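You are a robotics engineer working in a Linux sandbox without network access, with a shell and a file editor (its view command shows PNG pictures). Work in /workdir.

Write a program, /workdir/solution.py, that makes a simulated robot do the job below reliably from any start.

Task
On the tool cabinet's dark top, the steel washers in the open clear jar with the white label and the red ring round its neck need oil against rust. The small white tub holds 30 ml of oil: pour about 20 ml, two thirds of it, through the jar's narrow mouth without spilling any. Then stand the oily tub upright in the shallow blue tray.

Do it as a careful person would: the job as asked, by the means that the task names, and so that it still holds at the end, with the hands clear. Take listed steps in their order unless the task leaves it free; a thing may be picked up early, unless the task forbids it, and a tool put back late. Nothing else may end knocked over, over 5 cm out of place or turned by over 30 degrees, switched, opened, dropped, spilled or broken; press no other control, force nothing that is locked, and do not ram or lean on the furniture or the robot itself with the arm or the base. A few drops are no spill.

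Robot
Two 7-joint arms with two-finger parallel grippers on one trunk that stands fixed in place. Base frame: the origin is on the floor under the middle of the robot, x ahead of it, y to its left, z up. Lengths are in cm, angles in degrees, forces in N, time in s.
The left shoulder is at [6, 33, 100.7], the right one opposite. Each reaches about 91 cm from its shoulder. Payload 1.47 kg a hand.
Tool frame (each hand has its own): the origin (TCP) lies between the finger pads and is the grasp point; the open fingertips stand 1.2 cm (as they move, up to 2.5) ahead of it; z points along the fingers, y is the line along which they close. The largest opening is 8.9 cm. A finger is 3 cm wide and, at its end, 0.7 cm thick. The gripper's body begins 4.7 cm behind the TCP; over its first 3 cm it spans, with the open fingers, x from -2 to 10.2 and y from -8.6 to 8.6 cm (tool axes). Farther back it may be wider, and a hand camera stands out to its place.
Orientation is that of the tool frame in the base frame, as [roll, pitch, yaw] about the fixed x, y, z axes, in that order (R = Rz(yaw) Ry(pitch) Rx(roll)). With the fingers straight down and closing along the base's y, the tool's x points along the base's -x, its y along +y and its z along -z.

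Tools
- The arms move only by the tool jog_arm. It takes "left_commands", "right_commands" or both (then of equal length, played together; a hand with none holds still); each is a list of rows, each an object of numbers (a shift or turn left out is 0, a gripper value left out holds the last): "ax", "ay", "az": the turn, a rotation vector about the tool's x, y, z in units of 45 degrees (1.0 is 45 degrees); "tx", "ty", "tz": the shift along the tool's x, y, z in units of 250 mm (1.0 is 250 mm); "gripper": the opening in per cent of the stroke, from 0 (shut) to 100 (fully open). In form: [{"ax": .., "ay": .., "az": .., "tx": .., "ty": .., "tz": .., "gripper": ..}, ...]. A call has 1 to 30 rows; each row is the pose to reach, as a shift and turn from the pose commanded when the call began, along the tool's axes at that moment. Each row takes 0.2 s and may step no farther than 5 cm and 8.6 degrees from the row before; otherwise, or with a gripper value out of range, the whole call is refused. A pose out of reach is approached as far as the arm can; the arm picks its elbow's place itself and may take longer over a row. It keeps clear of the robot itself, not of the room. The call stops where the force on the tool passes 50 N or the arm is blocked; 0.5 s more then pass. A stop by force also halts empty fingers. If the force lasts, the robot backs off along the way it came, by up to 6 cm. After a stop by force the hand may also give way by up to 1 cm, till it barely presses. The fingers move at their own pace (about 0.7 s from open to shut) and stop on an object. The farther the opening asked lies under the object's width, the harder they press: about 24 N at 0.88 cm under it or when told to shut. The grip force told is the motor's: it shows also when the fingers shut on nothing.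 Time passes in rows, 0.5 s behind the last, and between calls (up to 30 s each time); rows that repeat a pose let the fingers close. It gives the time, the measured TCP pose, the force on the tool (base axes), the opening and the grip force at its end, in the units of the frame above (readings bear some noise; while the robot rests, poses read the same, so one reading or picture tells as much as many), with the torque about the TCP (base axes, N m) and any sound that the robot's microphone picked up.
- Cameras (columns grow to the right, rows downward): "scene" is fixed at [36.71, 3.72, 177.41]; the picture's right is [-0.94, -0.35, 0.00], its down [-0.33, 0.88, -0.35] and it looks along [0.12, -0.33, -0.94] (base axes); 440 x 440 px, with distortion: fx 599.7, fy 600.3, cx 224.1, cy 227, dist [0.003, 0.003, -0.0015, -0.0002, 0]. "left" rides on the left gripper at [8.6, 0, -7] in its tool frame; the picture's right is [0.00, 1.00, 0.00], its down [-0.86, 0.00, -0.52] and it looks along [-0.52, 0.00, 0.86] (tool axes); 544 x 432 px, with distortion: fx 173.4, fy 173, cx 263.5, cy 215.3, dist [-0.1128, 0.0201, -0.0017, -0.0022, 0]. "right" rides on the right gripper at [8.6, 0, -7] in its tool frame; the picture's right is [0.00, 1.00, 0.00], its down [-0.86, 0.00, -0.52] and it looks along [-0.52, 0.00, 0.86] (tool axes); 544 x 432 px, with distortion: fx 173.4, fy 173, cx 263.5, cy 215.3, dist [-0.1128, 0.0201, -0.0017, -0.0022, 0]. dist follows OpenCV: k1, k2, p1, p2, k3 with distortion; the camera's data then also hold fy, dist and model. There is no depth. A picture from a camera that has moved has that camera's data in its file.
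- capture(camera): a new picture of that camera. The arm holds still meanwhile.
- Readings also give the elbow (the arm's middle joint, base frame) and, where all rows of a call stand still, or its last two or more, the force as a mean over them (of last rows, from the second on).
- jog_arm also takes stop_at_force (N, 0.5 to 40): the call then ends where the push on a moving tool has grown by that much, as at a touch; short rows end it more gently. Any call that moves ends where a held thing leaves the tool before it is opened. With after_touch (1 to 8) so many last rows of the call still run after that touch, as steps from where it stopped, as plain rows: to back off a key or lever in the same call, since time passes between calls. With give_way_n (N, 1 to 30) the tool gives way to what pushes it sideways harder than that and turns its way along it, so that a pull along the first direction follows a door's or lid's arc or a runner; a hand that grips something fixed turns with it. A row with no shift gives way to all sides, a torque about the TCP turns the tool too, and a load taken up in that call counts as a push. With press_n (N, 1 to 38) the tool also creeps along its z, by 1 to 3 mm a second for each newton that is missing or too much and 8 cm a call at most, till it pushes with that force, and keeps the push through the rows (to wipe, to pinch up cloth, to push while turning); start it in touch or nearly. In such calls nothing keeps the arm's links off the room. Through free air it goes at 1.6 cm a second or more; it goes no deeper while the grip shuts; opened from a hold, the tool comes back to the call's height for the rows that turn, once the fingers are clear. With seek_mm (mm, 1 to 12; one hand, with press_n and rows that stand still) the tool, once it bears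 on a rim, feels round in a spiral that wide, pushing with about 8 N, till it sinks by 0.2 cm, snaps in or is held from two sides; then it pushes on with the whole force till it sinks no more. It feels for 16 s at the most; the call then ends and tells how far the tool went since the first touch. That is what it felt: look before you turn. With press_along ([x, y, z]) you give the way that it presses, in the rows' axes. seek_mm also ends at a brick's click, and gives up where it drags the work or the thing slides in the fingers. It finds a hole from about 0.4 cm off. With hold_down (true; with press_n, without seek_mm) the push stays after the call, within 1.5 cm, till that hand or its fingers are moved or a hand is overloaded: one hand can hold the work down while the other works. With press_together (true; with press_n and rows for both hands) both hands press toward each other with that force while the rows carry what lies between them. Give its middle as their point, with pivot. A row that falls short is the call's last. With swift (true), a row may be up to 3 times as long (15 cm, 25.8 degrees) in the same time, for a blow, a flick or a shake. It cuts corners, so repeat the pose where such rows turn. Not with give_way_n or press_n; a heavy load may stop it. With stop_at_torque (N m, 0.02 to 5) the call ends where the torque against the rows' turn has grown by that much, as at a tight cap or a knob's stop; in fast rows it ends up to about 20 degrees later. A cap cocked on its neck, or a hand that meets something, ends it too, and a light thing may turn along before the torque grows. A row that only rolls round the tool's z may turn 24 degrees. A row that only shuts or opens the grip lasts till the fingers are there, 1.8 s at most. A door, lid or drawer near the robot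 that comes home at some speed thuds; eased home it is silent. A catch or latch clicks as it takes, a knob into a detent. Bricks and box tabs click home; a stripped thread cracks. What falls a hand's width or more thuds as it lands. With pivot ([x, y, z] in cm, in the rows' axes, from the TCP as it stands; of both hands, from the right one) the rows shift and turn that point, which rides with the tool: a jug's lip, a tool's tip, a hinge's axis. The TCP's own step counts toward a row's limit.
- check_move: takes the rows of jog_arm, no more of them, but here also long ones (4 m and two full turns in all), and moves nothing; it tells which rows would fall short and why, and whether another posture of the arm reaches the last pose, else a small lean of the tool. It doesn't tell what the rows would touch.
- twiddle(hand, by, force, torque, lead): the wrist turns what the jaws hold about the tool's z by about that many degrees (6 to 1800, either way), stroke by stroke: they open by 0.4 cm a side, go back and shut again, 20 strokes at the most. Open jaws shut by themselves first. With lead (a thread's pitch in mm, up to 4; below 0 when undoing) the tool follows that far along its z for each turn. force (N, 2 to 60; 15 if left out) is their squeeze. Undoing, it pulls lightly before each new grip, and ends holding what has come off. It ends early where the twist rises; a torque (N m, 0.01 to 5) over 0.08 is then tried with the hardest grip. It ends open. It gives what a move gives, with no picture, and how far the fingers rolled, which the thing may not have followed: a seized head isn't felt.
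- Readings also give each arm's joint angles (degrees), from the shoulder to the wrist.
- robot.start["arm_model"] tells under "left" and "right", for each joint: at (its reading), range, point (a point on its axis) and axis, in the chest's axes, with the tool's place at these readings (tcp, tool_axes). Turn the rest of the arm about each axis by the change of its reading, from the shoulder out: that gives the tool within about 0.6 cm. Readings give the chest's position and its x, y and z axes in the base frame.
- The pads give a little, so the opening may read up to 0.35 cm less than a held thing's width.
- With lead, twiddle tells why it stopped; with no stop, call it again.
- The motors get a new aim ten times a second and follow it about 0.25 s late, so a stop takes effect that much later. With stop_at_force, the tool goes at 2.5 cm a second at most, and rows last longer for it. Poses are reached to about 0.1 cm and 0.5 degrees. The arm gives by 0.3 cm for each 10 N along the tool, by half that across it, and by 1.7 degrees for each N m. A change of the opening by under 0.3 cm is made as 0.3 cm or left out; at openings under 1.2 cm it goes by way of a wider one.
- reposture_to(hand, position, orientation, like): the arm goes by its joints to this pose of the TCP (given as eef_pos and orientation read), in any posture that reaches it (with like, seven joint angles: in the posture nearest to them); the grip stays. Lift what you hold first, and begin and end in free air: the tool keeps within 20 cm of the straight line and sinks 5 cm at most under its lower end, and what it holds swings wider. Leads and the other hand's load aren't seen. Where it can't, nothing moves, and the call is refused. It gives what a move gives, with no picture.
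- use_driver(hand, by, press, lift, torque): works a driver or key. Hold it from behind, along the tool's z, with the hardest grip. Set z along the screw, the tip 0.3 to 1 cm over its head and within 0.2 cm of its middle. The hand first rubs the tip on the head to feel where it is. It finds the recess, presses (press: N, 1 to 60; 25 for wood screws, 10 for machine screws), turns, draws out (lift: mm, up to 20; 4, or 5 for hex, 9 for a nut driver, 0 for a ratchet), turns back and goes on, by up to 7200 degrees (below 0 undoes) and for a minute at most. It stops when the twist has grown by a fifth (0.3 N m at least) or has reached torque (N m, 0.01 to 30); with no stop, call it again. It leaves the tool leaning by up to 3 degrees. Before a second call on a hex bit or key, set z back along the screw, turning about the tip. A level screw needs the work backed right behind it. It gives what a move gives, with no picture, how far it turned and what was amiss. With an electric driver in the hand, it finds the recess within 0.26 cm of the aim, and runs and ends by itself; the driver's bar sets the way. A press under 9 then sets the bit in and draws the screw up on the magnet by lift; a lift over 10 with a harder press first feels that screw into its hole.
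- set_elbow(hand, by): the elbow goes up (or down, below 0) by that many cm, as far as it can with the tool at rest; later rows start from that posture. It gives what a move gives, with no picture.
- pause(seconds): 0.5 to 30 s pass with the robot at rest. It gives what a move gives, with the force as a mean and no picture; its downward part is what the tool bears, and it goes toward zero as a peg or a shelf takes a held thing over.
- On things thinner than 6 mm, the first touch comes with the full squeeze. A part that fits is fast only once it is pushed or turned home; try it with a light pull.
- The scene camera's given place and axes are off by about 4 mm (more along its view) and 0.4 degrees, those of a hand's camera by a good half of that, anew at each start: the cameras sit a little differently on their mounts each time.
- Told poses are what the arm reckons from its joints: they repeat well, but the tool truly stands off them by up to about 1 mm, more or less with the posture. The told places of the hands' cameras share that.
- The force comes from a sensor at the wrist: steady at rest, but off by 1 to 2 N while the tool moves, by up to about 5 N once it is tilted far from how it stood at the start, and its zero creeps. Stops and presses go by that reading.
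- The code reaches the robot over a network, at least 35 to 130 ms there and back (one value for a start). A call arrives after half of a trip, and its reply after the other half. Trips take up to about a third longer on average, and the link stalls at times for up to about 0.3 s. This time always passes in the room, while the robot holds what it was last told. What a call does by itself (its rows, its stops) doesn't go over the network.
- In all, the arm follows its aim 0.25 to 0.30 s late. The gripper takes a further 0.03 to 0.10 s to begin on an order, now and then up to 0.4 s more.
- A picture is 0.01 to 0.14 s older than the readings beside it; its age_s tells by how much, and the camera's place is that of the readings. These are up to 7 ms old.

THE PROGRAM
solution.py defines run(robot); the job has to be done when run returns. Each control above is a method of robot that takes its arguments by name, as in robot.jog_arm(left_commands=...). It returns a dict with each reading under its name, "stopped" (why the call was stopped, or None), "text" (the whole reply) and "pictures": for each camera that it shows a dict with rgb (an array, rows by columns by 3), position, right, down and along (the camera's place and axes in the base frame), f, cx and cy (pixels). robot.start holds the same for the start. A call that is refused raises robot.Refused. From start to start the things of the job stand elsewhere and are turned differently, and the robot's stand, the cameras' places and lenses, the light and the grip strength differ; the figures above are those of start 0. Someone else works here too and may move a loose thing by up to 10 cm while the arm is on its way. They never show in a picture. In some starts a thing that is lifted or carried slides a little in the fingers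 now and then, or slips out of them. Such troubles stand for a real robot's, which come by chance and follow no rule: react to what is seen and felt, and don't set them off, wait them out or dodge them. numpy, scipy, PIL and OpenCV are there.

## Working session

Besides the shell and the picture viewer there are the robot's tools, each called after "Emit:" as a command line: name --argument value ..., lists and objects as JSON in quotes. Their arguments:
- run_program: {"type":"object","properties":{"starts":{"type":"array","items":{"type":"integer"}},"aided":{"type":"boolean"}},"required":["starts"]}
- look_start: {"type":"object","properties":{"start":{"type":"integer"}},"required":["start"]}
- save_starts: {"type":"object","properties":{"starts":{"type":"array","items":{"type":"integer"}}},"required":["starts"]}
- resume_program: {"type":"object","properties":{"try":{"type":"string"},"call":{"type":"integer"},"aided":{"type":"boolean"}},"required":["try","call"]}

Start 0 reads:
time_s: 0.0
left_eef_pos: [31.95, -2.33, 115.37]
left_orientation: [180.0, 0.0, -180.0]
left_force: [0.0, 0.0, 0.0]
left_ft_torque: [0.0, 0.0, 0.0]
left_finger_gap: 8.87
left_finger_force: 0.1
left_joint angles: [48.4, -5.4, 4.9, 92.0, 0.5, 93.3, -126.7]
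left_elbow: [7.3, 30.88, 130.4]
right_eef_pos: [35.0, -30.19, 125.21]
right_orientation: [-180.0, -0.1, -180.0]
right_force: [0.0, 0.0, 0.0]
right_ft_torque: [0.0, 0.0, 0.0]
right_finger_gap: 8.87
right_finger_force: 0.1
right_joint angles: [-62.3, -35.3, 34.2, 89.8, 21.6, 118.8, 157.5]
right_elbow: [2.4, -19.82, 127.12]
chest position: [0.0, -0.01, 100.71]
chest axes: [[1.0, 0.0, 0.0], [0.0, 1.0, 0.0], [0.0, 0.0, 1.0]]
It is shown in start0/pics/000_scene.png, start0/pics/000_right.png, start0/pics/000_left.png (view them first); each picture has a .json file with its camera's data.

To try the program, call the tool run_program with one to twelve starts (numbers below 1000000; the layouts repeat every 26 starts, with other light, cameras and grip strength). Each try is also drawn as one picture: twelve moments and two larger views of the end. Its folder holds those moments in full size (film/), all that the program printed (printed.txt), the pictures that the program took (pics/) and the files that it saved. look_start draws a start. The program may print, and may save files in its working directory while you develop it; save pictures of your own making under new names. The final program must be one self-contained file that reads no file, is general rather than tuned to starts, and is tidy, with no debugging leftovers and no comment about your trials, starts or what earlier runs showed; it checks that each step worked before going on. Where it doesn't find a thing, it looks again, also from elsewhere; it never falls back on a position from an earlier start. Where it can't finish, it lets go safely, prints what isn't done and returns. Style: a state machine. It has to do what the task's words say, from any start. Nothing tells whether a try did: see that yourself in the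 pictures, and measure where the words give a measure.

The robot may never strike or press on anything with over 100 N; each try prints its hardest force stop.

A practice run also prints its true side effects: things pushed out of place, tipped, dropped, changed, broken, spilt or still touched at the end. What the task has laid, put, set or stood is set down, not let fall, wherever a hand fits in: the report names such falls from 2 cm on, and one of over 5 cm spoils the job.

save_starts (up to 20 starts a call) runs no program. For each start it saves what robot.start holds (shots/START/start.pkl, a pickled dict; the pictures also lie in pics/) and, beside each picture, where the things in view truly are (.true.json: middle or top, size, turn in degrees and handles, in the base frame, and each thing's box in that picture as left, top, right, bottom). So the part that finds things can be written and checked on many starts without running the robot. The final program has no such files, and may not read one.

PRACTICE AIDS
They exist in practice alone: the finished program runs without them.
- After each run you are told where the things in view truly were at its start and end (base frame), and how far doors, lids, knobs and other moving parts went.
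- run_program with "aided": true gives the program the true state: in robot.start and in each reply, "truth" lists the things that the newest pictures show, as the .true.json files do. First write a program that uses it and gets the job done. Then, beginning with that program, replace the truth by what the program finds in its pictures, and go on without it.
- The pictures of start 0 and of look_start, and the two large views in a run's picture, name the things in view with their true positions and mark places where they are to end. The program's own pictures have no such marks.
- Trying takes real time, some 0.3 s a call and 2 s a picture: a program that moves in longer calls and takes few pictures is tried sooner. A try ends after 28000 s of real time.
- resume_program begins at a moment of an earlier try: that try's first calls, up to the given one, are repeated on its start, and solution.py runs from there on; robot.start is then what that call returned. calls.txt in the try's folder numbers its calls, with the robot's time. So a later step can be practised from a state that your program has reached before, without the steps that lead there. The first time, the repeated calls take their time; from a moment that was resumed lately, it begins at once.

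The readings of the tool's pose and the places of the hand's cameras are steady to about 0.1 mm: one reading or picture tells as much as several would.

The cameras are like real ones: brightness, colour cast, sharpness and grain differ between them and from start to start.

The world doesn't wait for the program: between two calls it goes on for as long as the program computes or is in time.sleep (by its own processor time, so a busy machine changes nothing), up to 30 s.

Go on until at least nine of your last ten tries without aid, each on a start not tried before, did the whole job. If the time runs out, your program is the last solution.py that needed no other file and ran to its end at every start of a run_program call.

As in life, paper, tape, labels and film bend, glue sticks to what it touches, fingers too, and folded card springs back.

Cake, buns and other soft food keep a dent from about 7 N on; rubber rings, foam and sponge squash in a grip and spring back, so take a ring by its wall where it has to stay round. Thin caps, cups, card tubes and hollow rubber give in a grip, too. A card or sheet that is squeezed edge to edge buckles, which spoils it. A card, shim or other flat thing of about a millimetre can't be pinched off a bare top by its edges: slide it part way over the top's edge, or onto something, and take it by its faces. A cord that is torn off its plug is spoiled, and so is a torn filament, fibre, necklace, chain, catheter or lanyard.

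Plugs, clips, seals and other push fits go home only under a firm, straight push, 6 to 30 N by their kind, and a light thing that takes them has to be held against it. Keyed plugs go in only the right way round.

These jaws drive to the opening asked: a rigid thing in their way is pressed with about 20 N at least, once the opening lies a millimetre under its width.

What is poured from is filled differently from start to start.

```bash
cd /workdir; ls -laR . | head -50; cat start0/pics/*.json; nproc; free -g; python3 -c "import cv2, scipy, numpy; print(cv2.__version__, scipy.__version__, numpy.__version__)"; pip list 2>/dev/null
```

```text
.:
total 16
drwxr-xr-x  4 agent agent 4096 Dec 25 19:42 .
drwxr-xr-x 22 root  root  4096 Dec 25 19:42 ..
drwxr-xr-x  2 agent agent 4096 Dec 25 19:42 pics
drwxr-xr-x  3 agent agent 4096 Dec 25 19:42 start0

./pics:
total 8
drwxr-xr-x 2 agent agent 4096 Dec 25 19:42 .
drwxr-xr-x 4 agent agent 4096 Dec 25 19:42 ..

./start0:
total 12
drwxr-xr-x 3 agent agent 4096 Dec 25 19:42 .
drwxr-xr-x 4 agent agent 4096 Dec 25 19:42 ..
drwxr-xr-x 2 agent agent 4096 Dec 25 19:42 pics

./start0/pics:
total 904
drwxr-xr-x 2 agent agent   4096 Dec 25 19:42 .
drwxr-xr-x 3 agent agent   4096 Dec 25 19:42 ..
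-rw-r--r-- 1 agent agent    274 Jan  1  1970 000_left.json
-rw-r--r-- 1 agent agent 305079 Jan  1  1970 000_left.png
-rw-r--r-- 1 agent agent    273 Jan  1  1970 000_right.json
-rw-r--r-- 1 agent agent 339006 Jan  1  1970 000_right.png
-rw-r--r-- 1 agent agent    273 Jan  1  1970 000_scene.json
-rw-r--r-- 1 agent agent 254604 Jan  1  1970 000_scene.png
{"position": [23.36, -2.42, 122.43], "right": [-0.0003, 1.0, 0.0005], "down": [0.8562, -0.0001, 0.5166], "along": [0.5166, 0.0006, -0.8562], "f": 173.4, "cx": 263.5, "cy": 215.3, "fy": 173.0, "dist": [-0.1128, 0.0201, -0.0017, -0.0022, 0], "model": "radial", "age_s": 0.046}{"position": [26.53, -30.24, 132.23], "right": [-0.001, 1.0, -0.0003], "down": [0.8573, 0.001, 0.5148], "along": [0.5148, 0.0003, -0.8573], "f": 173.4, "cx": 263.5, "cy": 215.3, "fy": 173.0, "dist": [-0.1128, 0.0201, -0.0017, -0.0022, 0], "model": "radial", "age_s": 0.047}{"position": [36.71, 3.72, 177.41], "right": [-0.9376, -0.3477, 0.0], "down": [-0.3257, 0.8782, -0.3503], "along": [0.1218, -0.3284, -0.9367], "f": 599.7, "cx": 224.1, "cy": 227.0, "fy": 600.3, "dist": [0.003, 0.003, -0.0015, -0.0002, 0], "model": "radial", "age_s": 0.029}2
               total        used        free      shared  buff/cache   available
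Mem:               3           0           3           0           0           3
Swap:              0           0           0
4.12.0 1.16.1 2.3.5
```

View /workdir/start0/pics/000_scene.png

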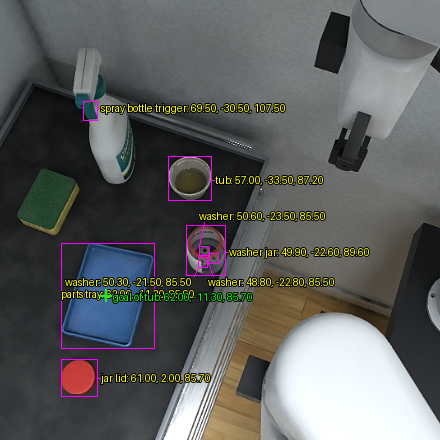

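View /workdir/start0/pics/000_right.png

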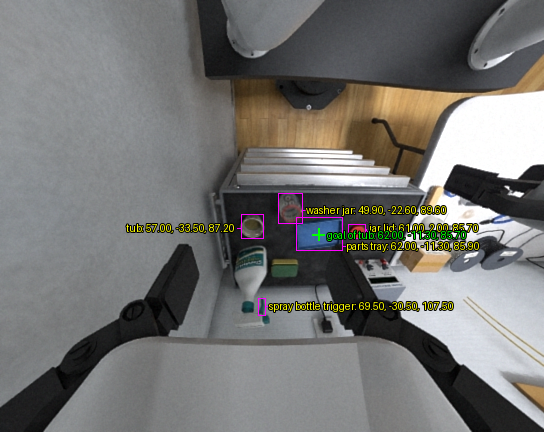

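View /workdir/start0/pics/000_left.png

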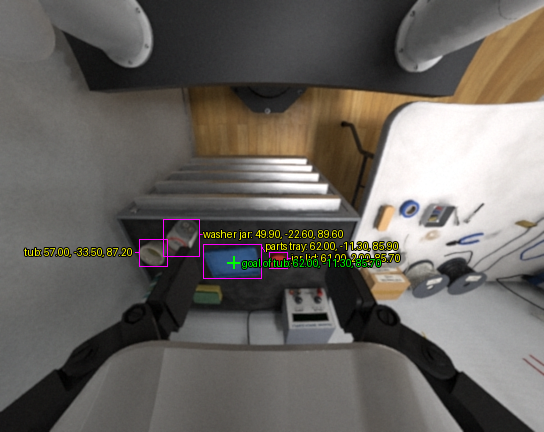

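Emit:
save_starts --starts '[0,1,2,3,4,5,6,7,8,9,10,11,12,13,14,15,16,17,18,19]'

```text
shots/0: start.pkl, pics/000_scene.true.json, pics/000_right.true.json, pics/000_left.true.json
shots/1: start.pkl, pics/000_scene.true.json, pics/000_right.true.json, pics/000_left.true.json
shots/2: start.pkl, pics/000_scene.true.json, pics/000_right.true.json, pics/000_left.true.json
shots/3: start.pkl, pics/000_scene.true.json, pics/000_right.true.json, pics/000_left.true.json
shots/4: start.pkl, pics/000_scene.true.json, pics/000_right.true.json, pics/000_left.true.json
shots/5: start.pkl, pics/000_scene.true.json, pics/000_right.true.json, pics/000_left.true.json
shots/6: start.pkl, pics/000_scene.true.json, pics/000_right.true.json, pics/000_left.true.json
shots/7: start.pkl, pics/000_scene.true.json, pics/000_right.true.json, pics/000_left.true.json
shots/8: start.pkl, pics/000_scene.true.json, pics/000_right.true.json, pics/000_left.true.json
shots/9: start.pkl, pics/000_scene.true.json, pics/000_right.true.json, pics/000_left.true.json
shots/10: start.pkl, pics/000_scene.true.json, pics/000_right.true.json, pics/000_left.true.json
shots/11: start.pkl, pics/000_scene.true.json, pics/000_right.true.json, pics/000_left.true.json
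shots/12: start.pkl, pics/000_scene.true.json, pics/000_right.true.json, pics/000_left.true.json
shots/13: start.pkl, pics/000_scene.true.json, pics/000_right.true.json, pics/000_left.true.json
shots/14: start.pkl, pics/000_scene.true.json, pics/000_right.true.json, pics/000_left.true.json
shots/15: start.pkl, pics/000_scene.true.json, pics/000_right.true.json, pics/000_left.true.json
shots/16: start.pkl, pics/000_scene.true.json, pics/000_right.true.json, pics/000_left.true.json
shots/17: start.pkl, pics/000_scene.true.json, pics/000_right.true.json, pics/000_left.true.json
shots/18: start.pkl, pics/000_scene.true.json, pics/000_right.true.json, pics/000_left.true.json
shots/19: start.pkl, pics/000_scene.true.json, pics/000_right.true.json, pics/000_left.true.json
```

Emit:
save_starts --starts '[20,21,22,23,24,25,26,27,28,29,30,31,32,33,34,35,36,37,38,39]'

```text
shots/20: start.pkl, pics/000_scene.true.json, pics/000_right.true.json, pics/000_left.true.json
shots/21: start.pkl, pics/000_scene.true.json, pics/000_right.true.json, pics/000_left.true.json
shots/22: start.pkl, pics/000_scene.true.json, pics/000_right.true.json, pics/000_left.true.json
shots/23: start.pkl, pics/000_scene.true.json, pics/000_right.true.json, pics/000_left.true.json
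shots/24: start.pkl, pics/000_scene.true.json, pics/000_right.true.json, pics/000_left.true.json
shots/25: start.pkl, pics/000_scene.true.json, pics/000_right.true.json, pics/000_left.true.json
shots/26: start.pkl, pics/000_scene.true.json, pics/000_right.true.json, pics/000_left.true.json
shots/27: start.pkl, pics/000_scene.true.json, pics/000_right.true.json, pics/000_left.true.json
shots/28: start.pkl, pics/000_scene.true.json, pics/000_right.true.json, pics/000_left.true.json
shots/29: start.pkl, pics/000_scene.true.json, pics/000_right.true.json, pics/000_left.true.json
shots/30: start.pkl, pics/000_scene.true.json, pics/000_right.true.json, pics/000_left.true.json
shots/31: start.pkl, pics/000_scene.true.json, pics/000_right.true.json, pics/000_left.true.json
shots/32: start.pkl, pics/000_scene.true.json, pics/000_right.true.json, pics/000_left.true.json
shots/33: start.pkl, pics/000_scene.true.json, pics/000_right.true.json, pics/000_left.true.json
shots/34: start.pkl, pics/000_scene.true.json, pics/000_right.true.json, pics/000_left.true.json
shots/35: start.pkl, pics/000_scene.true.json, pics/000_right.true.json, pics/000_left.true.json
shots/36: start.pkl, pics/000_scene.true.json, pics/000_right.true.json, pics/000_left.true.json
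shots/37: start.pkl, pics/000_scene.true.json, pics/000_right.true.json, pics/000_left.true.json
shots/38: start.pkl, pics/000_scene.true.json, pics/000_right.true.json, pics/000_left.true.json
shots/39: start.pkl, pics/000_scene.true.json, pics/000_right.true.json, pics/000_left.true.json
```

```bash
cd /workdir; cat shots/0/pics/000_scene.true.json; echo; python3 -c "
import pickle
d=pickle.load(open('shots/0/start.pkl','rb'))
for k,v in d.items():
    if k=='pictures':
        for c,p in v.items(): print(c,{a:(b if a!='rgb' else b.shape) for a,b in p.items()})
    else: print(k,repr(v))
"
```

```text
{"time_s": 0.0, "things": [{"name": "tub", "centre": [57.0, -33.5, 87.2], "size": [7.0, 6.7, 4.5], "yaw": 166.0, "tilt": 0, "foot_top_z": [85.0, 89.5], "box": [168, 156, 211, 200]}, {"name": "washer jar", "centre": [49.9, -22.6, 89.6], "size": [6.0, 6.0, 9.3], "yaw": 68.0, "tilt": 0, "foot_top_z": [85.0, 94.3], "box": [186, 225, 225, 275]}, {"name": "parts tray", "centre": [62.0, -11.3, 85.9], "size": [15.0, 11.0, 1.8], "yaw": -82.0, "tilt": 0, "foot_top_z": [85.0, 86.8], "box": [61, 243, 154, 348]}, {"name": "spray bottle trigger", "centre": [69.5, -30.5, 107.5], "handles": [[69.2, -29.9, 107.0]], "moves": "turns", "axis": [-0.94, -0.34, 0.0], "pivot": [69.6, -30.9, 109.8], "now": -0.0, "shut_open": [0.0, 20.0], "box": [83, 101, 97, 120]}, {"name": "washer", "centre": [48.8, -22.8, 85.5], "size": [1.6, 1.5, 0.2], "yaw": 68.0, "tilt": 0, "foot_top_z": [85.4, 85.6], "box": [208, 253, 218, 263]}, {"name": "washer", "centre": [50.3, -21.5, 85.5], "size": [1.6, 1.5, 0.2], "yaw": 68.0, "tilt": 0, "foot_top_z": [85.4, 85.6], "box": [198, 257, 207, 267]}, {"name": "washer", "centre": [50.6, -23.5, 85.5], "size": [1.6, 1.5, 0.2], "yaw": 68.0, "tilt": 0, "foot_top_z": [85.4, 85.6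], "box": [199, 246, 209, 255]}, {"name": "jar lid", "centre": [61.0, 2.0, 85.7], "size": [5.1, 5.1, 1.5], "yaw": -90.0, "tilt": 0, "foot_top_z": [85.0, 86.5], "box": [61, 359, 97, 396]}]}
stopped None
text 'time_s: 0.0\nleft_eef_pos: [31.95, -2.33, 115.37]\nleft_orientation: [180.0, 0.0, -180.0]\nleft_force: [0.0, 0.0, 0.0]\nleft_ft_torque: [0.0, 0.0, 0.0]\nleft_finger_gap: 8.87\nleft_finger_force: 0.1\nleft_joint angles: [48.4, -5.4, 4.9, 92.0, 0.5, 93.3, -126.7]\nleft_elbow: [7.3, 30.88, 130.4]\nright_eef_pos: [35.0, -30.19, 125.21]\nright_orientation: [-180.0, -0.1, -180.0]\nright_force: [0.0, 0.0, 0.0]\nright_ft_torque: [0.0, 0.0, 0.0]\nright_finger_gap: 8.87\nright_finger_force: 0.1\nright_joint angles: [-62.3, -35.3, 34.2, 89.8, 21.6, 118.8, 157.5]\nright_elbow: [2.4, -19.82, 127.12]\nchest position: [0.0, -0.01, 100.71]\nchest axes: [[1.0, 0.0, 0.0], [0.0, 1.0, 0.0], [0.0, 0.0, 1.0]]'
time_s 0.0
left_eef_pos [31.95, -2.33, 115.37]
left_orientation [180.0, 0.0, -180.0]
left_force [0.0, 0.0, 0.0]
left_ft_torque [0.0, 0.0, 0.0]
left_finger_gap 8.87
left_finger_force 0.1
left_joint angles [48.4, -5.4, 4.9, 92.0, 0.5, 93.3, -126.7]
left_elbow [7.3, 30.88, 130.4]
right_eef_pos [35.0, -30.19, 125.21]
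right_orientation [-180.0, -0.1, -180.0]
right_force [0.0, 0.0, 0.0]
right_ft_torque [0.0, 0.0, 0.0]
right_finger_gap 8.87
right_finger_force 0.1
right_joint angles [-62.3, -35.3, 34.2, 89.8, 21.6, 118.8, 157.5]
right_elbow [2.4, -19.82, 127.12]
chest position [0.0, -0.01, 100.71]
chest axes [[1.0, 0.0, 0.0], [0.0, 1.0, 0.0], [0.0, 0.0, 1.0]]
scene {'position': array([ 36.71,   3.72, 177.41]), 'right': array([-0.9376, -0.3477,  0.    ]), 'down': array([-0.3257,  0.8782, -0.3503]), 'along': array([ 0.1218, -0.3284, -0.9367]), 'f': 599.7, 'cx': 224.1, 'cy': 227.0, 'fy': 600.3, 'dist': array([ 0.003 ,  0.003 , -0.0015, -0.0002,  0.    ]), 'model': 'radial', 'age_s': 0.029, 'rgb': (440, 440, 3)}
right {'position': array([ 26.53, -30.24, 132.23]), 'right': array([-1.e-03,  1.e+00, -3.e-04]), 'down': array([0.8573, 0.001 , 0.5148]), 'along': array([ 5.148e-01,  3.000e-04, -8.573e-01]), 'f': 173.4, 'cx': 263.5, 'cy': 215.3, 'fy': 173.0, 'dist': array([-0.1128,  0.0201, -0.0017, -0.0022,  0.    ]), 'model': 'radial', 'age_s': 0.047, 'rgb': (432, 544, 3)}
left {'position': array([ 23.36,  -2.42, 122.43]), 'right': array([-3.e-04,  1.e+00,  5.e-04]), 'down': array([ 8.562e-01, -1.000e-04,  5.166e-01]), 'along': array([ 5.166e-01,  6.000e-04, -8.562e-01]), 'f': 173.4, 'cx': 263.5, 'cy': 215.3, 'fy': 173.0, 'dist': array([-0.1128,  0.0201, -0.0017, -0.0022,  0.    ]), 'model': 'radial', 'age_s': 0.046, 'rgb': (432, 544, 3)}
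arm_model {'left': {'at': [48.42, -5.36, 4.91, 92.04, 0.45, 93.3, -126.69], 'range': [[-175.0, 175.0], [-116.0, 118.0], [-175.0, 175.0], [-3.0, 181.0], [-175.0, 175.0], [-95.0, 178.0], [-175.0, 175.0]], 'point': [[6.0, 33.0, 0.0], [6.0, 33.0, 0.0], [4.18, 35.05, 29.17], [7.3, 30.85, 29.66], [27.41, 3.75, 39.37], [27.41, 3.75, 39.37], [31.95, -2.35, 29.66]], 'axis': [[0.0, 0.0, -1.0], [0.748, 0.6637, 0.0], [0.062, -0.0698, -0.9956], [0.8018, 0.5976, 0.008], [-0.5963, 0.8007, -0.0575], [0.8021, 0.5973, 0.0001], [0.0, -0.0002, 1.0]], 'slides': [False, False, False, False, False, False, False], 'tcp': [31.95, -2.34, 14.68], 'tool_axes': [[-1.0, 0.0003, 0.0], [0.0003, 1.0, 0.0002], [0.0, 0.0002, -1.0]]}, 'right': {'at': [-62.28, -35.29, 34.17, 89.82, 21.64, 118.82, 157.47], 'range': [[-175.0, 175.0], [-116.0, 118.0], [-175.0, 175.0], [-3.0, 181.0], [-175.0, 175.0], [-95.0, 178.0], [-175.0, 175.0]], 'point': [[6.0, -33.0, 0.0], [6.0, -33.0, 0.0], [-1.87, -18.01, 23.92], [2.39, -19.78, 26.43], [28.04, -27.28, 49.2], [28.04, -27.28, 49.2], [35.04, -30.2, 39.49]], 'axis': [[0.0, 0.0, 1.0], [0.8852, 0.4651, 0.0], [-0.2687, 0.5114, 0.8162], [0.5193, 0.7906, -0.3245], [0.8104, -0.335, 0.4807], [0.3826, 0.9239, -0.0011], [-0.0019, -0.0004, -1.0]], 'slides': [False, False, False, False, False, False, False], 'tcp': [35.01, -30.2, 24.51], 'tool_axes': [[-1.0, -0.0006, 0.0019], [-0.0006, 1.0, -0.0004], [-0.0019, -0.0004, -1.0]]}}
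```

```bash
cd /workdir; cat > summ.py <<'E'
import pickle,json,sys,numpy as np
from PIL import Image
for s in range(40):
    d=pickle.load(open(f'shots/{s}/start.pkl','rb'))
    th={}
    for c in ['scene','left','right']:
        for t in json.load(open(f'shots/{s}/pics/000_{c}.true.json'))['things']:
            th.setdefault(t['name'],t)
    f=lambda n:(th[n]['centre'],th[n]['size'],th[n]['yaw']) if n in th else None
    print(s,'tub',f('tub'),'jar',f('washer jar'),'tray',f('parts tray'))
    print('     ',[ (n,th[n]['centre']) for n in th if n not in('tub','washer jar','parts tray','washer')], 'L',d['left_eef_pos'],'R',d['right_eef_pos'], 'cam',d['pictures']['scene']['position'])
for k in range(0,36,12):
    im=Image.new('RGB',(440*4,440*3))
    for i in range(12):
        d=pickle.load(open(f'shots/{k+i}/start.pkl','rb'))
        im.paste(Image.fromarray(d['pictures']['scene']['rgb']),(440*(i%4),440*(i//4)))
    im.save(f'pics/m{k}.png')
E
python3 summ.py
```

```text
0 tub ([57.0, -33.5, 87.2], [7.0, 6.7, 4.5], 166.0) jar ([49.9, -22.6, 89.6], [6.0, 6.0, 9.3], 68.0) tray ([62.0, -11.3, 85.9], [15.0, 11.0, 1.8], -82.0)
      [('spray bottle trigger', [69.5, -30.5, 107.5]), ('jar lid', [61.0, 2.0, 85.7])] L [31.95, -2.33, 115.37] R [35.0, -30.19, 125.21] cam [ 36.71   3.72 177.41]
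1 tub ([62.9, -37.1, 87.2], [7.0, 6.7, 4.5], 133.0) jar ([55.8, -9.3, 89.6], [6.0, 6.0, 9.3], -77.0) tray ([69.1, -21.0, 85.9], [15.0, 11.0, 1.8], -90.0)
      [('jar lid', [66.0, -3.0, 85.7])] L [39.18, -0.56, 115.37] R [28.45, -26.84, 123.4] cam [ 71.16 -32.35 181.81]
2 tub ([67.0, -36.1, 87.2], [7.0, 6.7, 4.5], 8.0) jar ([57.0, -2.3, 89.6], [6.0, 6.0, 9.3], 83.0) tray ([76.5, -15.1, 85.9], [15.0, 11.0, 1.8], -23.0)
      [] L [31.18, 7.45, 123.86] R [26.74, -17.64, 126.48] cam [ 80.17 -29.59 185.89]
3 tub ([61.6, -25.4, 87.2], [7.0, 6.7, 4.5], -6.0) jar ([57.8, -13.2, 89.6], [6.0, 6.0, 9.3], 172.0) tray ([76.4, -16.6, 85.9], [15.0, 11.0, 1.8], -178.0)
      [('jar lid', [66.0, 2.0, 85.7])] L [31.94, 2.57, 115.42] R [35.65, -29.54, 119.06] cam [ 70.91  -2.7  185.27]
4 tub ([67.5, -35.5, 87.2], [7.0, 6.7, 4.5], 93.0) jar ([61.0, -7.5, 89.6], [6.0, 6.0, 9.3], 101.0) tray ([74.2, -14.5, 85.9], [15.0, 11.0, 1.8], -5.0)
      [] L [31.97, 2.22, 115.4] R [32.23, -22.16, 125.07] cam [ 76.7  -20.23 183.44]
5 tub ([64.0, -36.0, 87.2], [7.0, 6.7, 4.5], 18.0) jar ([60.3, -20.4, 89.6], [6.0, 6.0, 9.3], 16.0) tray ([77.6, -25.3, 85.9], [15.0, 11.0, 1.8], 1.0)
      [('jar lid', [71.0, -3.0, 85.7])] L [39.06, -2.42, 115.41] R [34.04, -31.33, 121.97] cam [ 87.25 -24.24 181.9 ]
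6 tub ([55.7, -43.0, 87.2], [7.0, 6.7, 4.5], -141.0) jar ([55.5, -17.9, 89.6], [6.0, 6.0, 9.3], 143.0) tray ([70.1, -18.5, 85.9], [15.0, 11.0, 1.8], 52.0)
      [('spray bottle trigger', [75.5, -35.5, 107.5])] L [31.98, 2.2, 115.37] R [35.57, -37.94, 125.37] cam [ 65.71 -15.62 186.73]
7 tub ([61.7, -22.9, 87.2], [7.0, 6.7, 4.5], -108.0) jar ([62.2, -12.2, 89.6], [6.0, 6.0, 9.3], -160.0) tray ([74.6, -22.1, 85.9], [15.0, 11.0, 1.8], -103.0)
      [] L [31.88, 3.74, 115.41] R [31.7, -23.0, 117.66] cam [ 64.61 -21.73 188.5 ]
8 tub ([52.3, -29.3, 87.2], [7.0, 6.7, 4.5], 16.0) jar ([52.6, -3.4, 89.6], [6.0, 6.0, 9.3], -90.0) tray ([65.8, -16.9, 85.9], [15.0, 11.0, 1.8], -98.0)
      [('jar lid', [61.0, 2.0, 85.7]), ('supply amps knob', [73.8, 8.9, 91.0]), ('spray bottle trigger', [69.0, -30.5, 107.5]), ('supply volts knob', [73.8, 15.1, 91.0]), ('supply power switch', [74.7, 16.8, 87.5]), ('bench power supply', [81.9, 12.0, 92.3])] L [49.47, 2.35, 120.63] R [31.52, -23.26, 119.0] cam [ 39.74 -19.99 184.75]
9 tub ([66.9, -37.8, 87.2], [7.0, 6.7, 4.5], -24.0) jar ([66.7, -27.8, 89.6], [6.0, 6.0, 9.3], 108.0) tray ([65.4, -12.8, 85.9], [15.0, 11.0, 1.8], -112.0)
      [('jar lid', [66.0, 2.0, 85.7])] L [39.06, -2.22, 115.43] R [30.09, -24.99, 125.04] cam [ 53.87 -14.59 185.63]
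10 tub ([50.1, -22.6, 87.2], [7.0, 6.7, 4.5], 19.0) jar ([63.1, -18.0, 89.6], [6.0, 6.0, 9.3], -19.0) tray ([75.7, -6.3, 85.9], [15.0, 11.0, 1.8], 94.0)
      [] L [31.55, 5.64, 122.97] R [31.42, -23.37, 125.33] cam [ 71.81 -21.41 184.73]
11 tub ([61.1, -41.2, 87.2], [7.0, 6.7, 4.5], 169.0) jar ([52.5, -14.1, 89.6], [6.0, 6.0, 9.3], -6.0) tray ([69.6, -17.5, 85.9], [15.0, 11.0, 1.8], 105.0)
      [] L [39.08, 0.87, 128.31] R [24.32, -20.85, 124.85] cam [ 47.26 -35.82 185.04]
12 tub ([61.4, -36.6, 87.2], [7.0, 6.7, 4.5], 106.0) jar ([71.6, -16.2, 89.6], [6.0, 6.0, 9.3], 76.0) tray ([83.9, -10.2, 85.9], [15.0, 11.0, 1.8], 104.0)
      [('jar lid', [66.0, 2.0, 85.7])] L [31.97, 2.81, 115.38] R [33.14, -32.3, 126.97] cam [ 82.22 -29.6  186.72]
13 tub ([69.1, -30.2, 87.2], [7.0, 6.7, 4.5], -106.0) jar ([65.2, -19.6, 89.6], [6.0, 6.0, 9.3], 22.0) tray ([81.9, -13.4, 85.9], [15.0, 11.0, 1.8], 90.0)
      [] L [31.75, 4.13, 115.42] R [30.44, -24.56, 121.5] cam [ 59.35  13.82 182.91]
14 tub ([59.5, -37.5, 87.2], [7.0, 6.7, 4.5], 27.0) jar ([54.1, -5.8, 89.6], [6.0, 6.0, 9.3], -88.0) tray ([72.0, -7.1, 85.9], [15.0, 11.0, 1.8], -78.0)
      [('jar lid', [61.0, 2.0, 85.7]), ('spray bottle trigger', [75.8, -27.4, 107.5])] L [38.72, 6.09, 122.52] R [32.85, -21.32, 119.47] cam [ 40.29 -31.16 185.24]
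15 tub ([55.8, -21.9, 87.2], [7.0, 6.7, 4.5], 1.0) jar ([59.6, 11.1, 89.6], [6.0, 6.0, 9.3], 119.0) tray ([78.1, -5.6, 85.9], [15.0, 11.0, 1.8], -115.0)
      [] L [37.83, 9.91, 123.02] R [33.75, -19.77, 119.73] cam [ 71.37 -32.89 182.47]
16 tub ([50.6, -21.4, 87.2], [7.0, 6.7, 4.5], -81.0) jar ([50.1, 9.6, 89.6], [6.0, 6.0, 9.3], -35.0) tray ([64.1, -16.0, 85.9], [15.0, 11.0, 1.8], -90.0)
      [('jar lid', [61.0, 2.0, 85.7])] L [37.63, 10.99, 121.81] R [26.8, -17.58, 127.46] cam [ 63.92  -2.1  185.89]
17 tub ([57.9, -43.1, 87.2], [7.0, 6.7, 4.5], 132.0) jar ([52.6, -5.7, 89.6], [6.0, 6.0, 9.3], -13.0) tray ([77.3, -11.3, 85.9], [15.0, 11.0, 1.8], -78.0)
      [('spray bottle trigger', [72.2, -35.5, 107.5]), ('jar lid', [61.0, -3.0, 85.7]), ('spray bottle', [73.4, -39.0, 98.5]), ('supply amps knob', [73.8, 3.9, 91.0]), ('supply volts knob', [73.8, 10.1, 91.0])] L [38.69, 6.06, 117.84] R [36.4, -36.72, 118.44] cam [ 78.98  -6.93 187.91]
18 tub ([63.7, -23.0, 87.2], [7.0, 6.7, 4.5], -77.0) jar ([61.8, -9.3, 89.6], [6.0, 6.0, 9.3], 168.0) tray ([86.4, -8.2, 85.9], [15.0, 11.0, 1.8], -16.0)
      [] L [38.56, 6.55, 118.02] R [32.12, -22.37, 124.27] cam [ 58.15   8.99 188.19]
19 tub ([59.9, -29.5, 87.2], [7.0, 6.7, 4.5], -151.0) jar ([58.1, -5.6, 89.6], [6.0, 6.0, 9.3], 81.0) tray ([71.7, -11.7, 85.9], [15.0, 11.0, 1.8], -91.0)
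      [] L [31.29, 6.72, 123.41] R [32.17, -22.34, 123.51] cam [ 77.93 -12.55 183.46]
20 tub ([61.1, -39.7, 87.2], [7.0, 6.7, 4.5], -47.0) jar ([57.1, -19.8, 89.6], [6.0, 6.0, 9.3], -112.0) tray ([69.1, -21.0, 85.9], [15.0, 11.0, 1.8], -90.0)
      [('spray bottle trigger', [73.9, -35.5, 107.5]), ('jar lid', [66.0, -3.0, 85.7])] L [31.93, -2.43, 115.45] R [37.28, -45.36, 119.56] cam [ 76.37 -42.4  177.79]
21 tub ([56.5, -13.1, 87.2], [7.0, 6.7, 4.5], -88.0) jar ([57.0, 2.1, 89.6], [6.0, 6.0, 9.3], -162.0) tray ([63.4, -31.0, 85.9], [15.0, 11.0, 1.8], 167.0)
      [('jar lid', [66.0, -3.0, 85.7])] L [38.27, 8.28, 118.03] R [29.52, -25.75, 122.7] cam [ 35.55 -22.17 188.51]
22 tub ([59.1, -36.5, 87.2], [7.0, 6.7, 4.5], -149.0) jar ([51.3, 11.6, 89.6], [6.0, 6.0, 9.3], 56.0) tray ([62.2, -10.1, 85.9], [15.0, 11.0, 1.8], -171.0)
      [('jar lid', [61.0, 2.0, 85.7]), ('spray bottle trigger', [68.6, -30.5, 107.5])] L [38.44, 7.19, 118.97] R [32.9, -21.23, 128.07] cam [ 32.75 -23.39 190.17]
23 tub ([59.5, -33.4, 87.2], [7.0, 6.7, 4.5], 128.0) jar ([61.2, -20.8, 89.6], [6.0, 6.0, 9.3], 81.0) tray ([73.2, -13.7, 85.9], [15.0, 11.0, 1.8], 85.0)
      [('spray bottle trigger', [77.0, -30.5, 107.5])] L [38.75, 5.49, 122.46] R [35.31, -29.9, 120.91] cam [ 81.41  -5.91 180.21]
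24 tub ([62.4, -25.0, 87.2], [7.0, 6.7, 4.5], 4.0) jar ([63.4, -11.5, 89.6], [6.0, 6.0, 9.3], 87.0) tray ([73.8, -16.0, 85.9], [15.0, 11.0, 1.8], -90.0)
      [] L [31.94, 2.81, 115.37] R [35.13, -30.18, 122.1] cam [ 79.67  -5.08 181.26]
25 tub ([65.0, -29.2, 87.2], [7.0, 6.7, 4.5], -12.0) jar ([57.7, 4.8, 89.6], [6.0, 6.0, 9.3], -25.0) tray ([72.1, -14.2, 85.9], [15.0, 11.0, 1.8], -84.0)
      [] L [30.72, 9.16, 126.96] R [30.39, -24.73, 123.26] cam [ 63.22  -4.5  188.73]
26 tub ([57.0, -33.5, 87.2], [7.0, 6.7, 4.5], 166.0) jar ([49.9, -22.6, 89.6], [6.0, 6.0, 9.3], 68.0) tray ([62.0, -11.3, 85.9], [15.0, 11.0, 1.8], -82.0)
      [('spray bottle trigger', [69.5, -30.5, 107.5])] L [39.12, 1.77, 127.95] R [32.97, -32.4, 122.94] cam [ 56.93  -8.25 181.37]
27 tub ([62.9, -37.1, 87.2], [7.0, 6.7, 4.5], 133.0) jar ([55.8, -9.3, 89.6], [6.0, 6.0, 9.3], -77.0) tray ([69.1, -21.0, 85.9], [15.0, 11.0, 1.8], -90.0)
      [('spray bottle trigger', [73.9, -35.5, 107.5]), ('jar lid', [66.0, -3.0, 85.7])] L [39.14, -0.1, 117.5] R [38.26, -36.1, 120.83] cam [ 68.17 -13.88 184.48]
28 tub ([67.0, -36.1, 87.2], [7.0, 6.7, 4.5], 8.0) jar ([57.0, -2.3, 89.6], [6.0, 6.0, 9.3], 83.0) tray ([76.5, -15.1, 85.9], [15.0, 11.0, 1.8], -23.0)
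      [] L [31.6, 5.41, 125.37] R [30.95, -23.9, 126.27] cam [ 63.76  -9.67 191.23]
29 tub ([61.6, -25.4, 87.2], [7.0, 6.7, 4.5], -6.0) jar ([57.8, -13.2, 89.6], [6.0, 6.0, 9.3], 172.0) tray ([76.4, -16.6, 85.9], [15.0, 11.0, 1.8], -178.0)
      [] L [32.02, 0.85, 119.77] R [33.29, -32.12, 120.96] cam [ 74.19 -27.83 183.9 ]
30 tub ([67.5, -35.5, 87.2], [7.0, 6.7, 4.5], 93.0) jar ([61.0, -7.5, 89.6], [6.0, 6.0, 9.3], 101.0) tray ([74.2, -14.5, 85.9], [15.0, 11.0, 1.8], -5.0)
      [('jar lid', [71.0, 2.0, 85.7])] L [46.24, 1.83, 123.16] R [31.93, -22.64, 117.71] cam [ 75.73 -16.5  182.88]
31 tub ([64.0, -36.0, 87.2], [7.0, 6.7, 4.5], 18.0) jar ([60.3, -20.4, 89.6], [6.0, 6.0, 9.3], 16.0) tray ([77.6, -25.3, 85.9], [15.0, 11.0, 1.8], 1.0)
      [] L [32.03, -1.14, 123.14] R [23.76, -21.51, 124.39] cam [ 60.76 -22.52 190.8 ]
32 tub ([55.7, -43.0, 87.2], [7.0, 6.7, 4.5], -141.0) jar ([55.5, -17.9, 89.6], [6.0, 6.0, 9.3], 143.0) tray ([70.1, -18.5, 85.9], [15.0, 11.0, 1.8], 52.0)
      [] L [31.93, 2.56, 115.4] R [33.24, -32.18, 120.77] cam [ 75.78 -29.75 184.91]
33 tub ([61.7, -22.9, 87.2], [7.0, 6.7, 4.5], -108.0) jar ([62.2, -12.2, 89.6], [6.0, 6.0, 9.3], -160.0) tray ([74.6, -22.1, 85.9], [15.0, 11.0, 1.8], -103.0)
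      [] L [31.46, 5.88, 127.31] R [32.01, -22.54, 118.99] cam [ 74.77  -1.33 187.1 ]
34 tub ([52.3, -29.3, 87.2], [7.0, 6.7, 4.5], 16.0) jar ([52.6, -3.4, 89.6], [6.0, 6.0, 9.3], -90.0) tray ([65.8, -16.9, 85.9], [15.0, 11.0, 1.8], -98.0)
      [] L [31.98, 1.93, 120.95] R [24.54, -20.61, 126.86] cam [ 71.86 -35.72 179.28]
35 tub ([66.9, -37.8, 87.2], [7.0, 6.7, 4.5], -24.0) jar ([66.7, -27.8, 89.6], [6.0, 6.0, 9.3], 108.0) tray ([65.4, -12.8, 85.9], [15.0, 11.0, 1.8], -112.0)
      [] L [32.11, -0.69, 119.12] R [33.66, -31.77, 128.18] cam [ 65.86 -14.05 184.44]
36 tub ([50.1, -22.6, 87.2], [7.0, 6.7, 4.5], 19.0) jar ([63.1, -18.0, 89.6], [6.0, 6.0, 9.3], -19.0) tray ([75.7, -6.3, 85.9], [15.0, 11.0, 1.8], 94.0)
      [('jar lid', [61.0, 2.0, 85.7])] L [38.74, 5.57, 124.06] R [36.66, -28.25, 118.23] cam [ 63.15 -16.33 186.77]
37 tub ([61.1, -41.2, 87.2], [7.0, 6.7, 4.5], 169.0) jar ([52.5, -14.1, 89.6], [6.0, 6.0, 9.3], -6.0) tray ([69.6, -17.5, 85.9], [15.0, 11.0, 1.8], 105.0)
      [('jar lid', [61.0, -3.0, 85.7])] L [31.86, 3.68, 117.74] R [29.24, -26.06, 127.55] cam [ 57.53 -14.43 186.01]
38 tub ([61.4, -36.6, 87.2], [7.0, 6.7, 4.5], 106.0) jar ([71.6, -16.2, 89.6], [6.0, 6.0, 9.3], 76.0) tray ([83.9, -10.2, 85.9], [15.0, 11.0, 1.8], 104.0)
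      [] L [31.78, 4.4, 115.48] R [30.32, -24.73, 125.9] cam [ 68.89  10.49 184.45]
39 tub ([69.1, -30.2, 87.2], [7.0, 6.7, 4.5], -106.0) jar ([65.2, -19.6, 89.6], [6.0, 6.0, 9.3], 22.0) tray ([81.9, -13.4, 85.9], [15.0, 11.0, 1.8], 90.0)
      [('jar lid', [66.0, 2.0, 85.7])] L [38.6, 6.38, 117.92] R [26.44, -18.06, 127.21] cam [ 73.17 -10.67 188.44]
```

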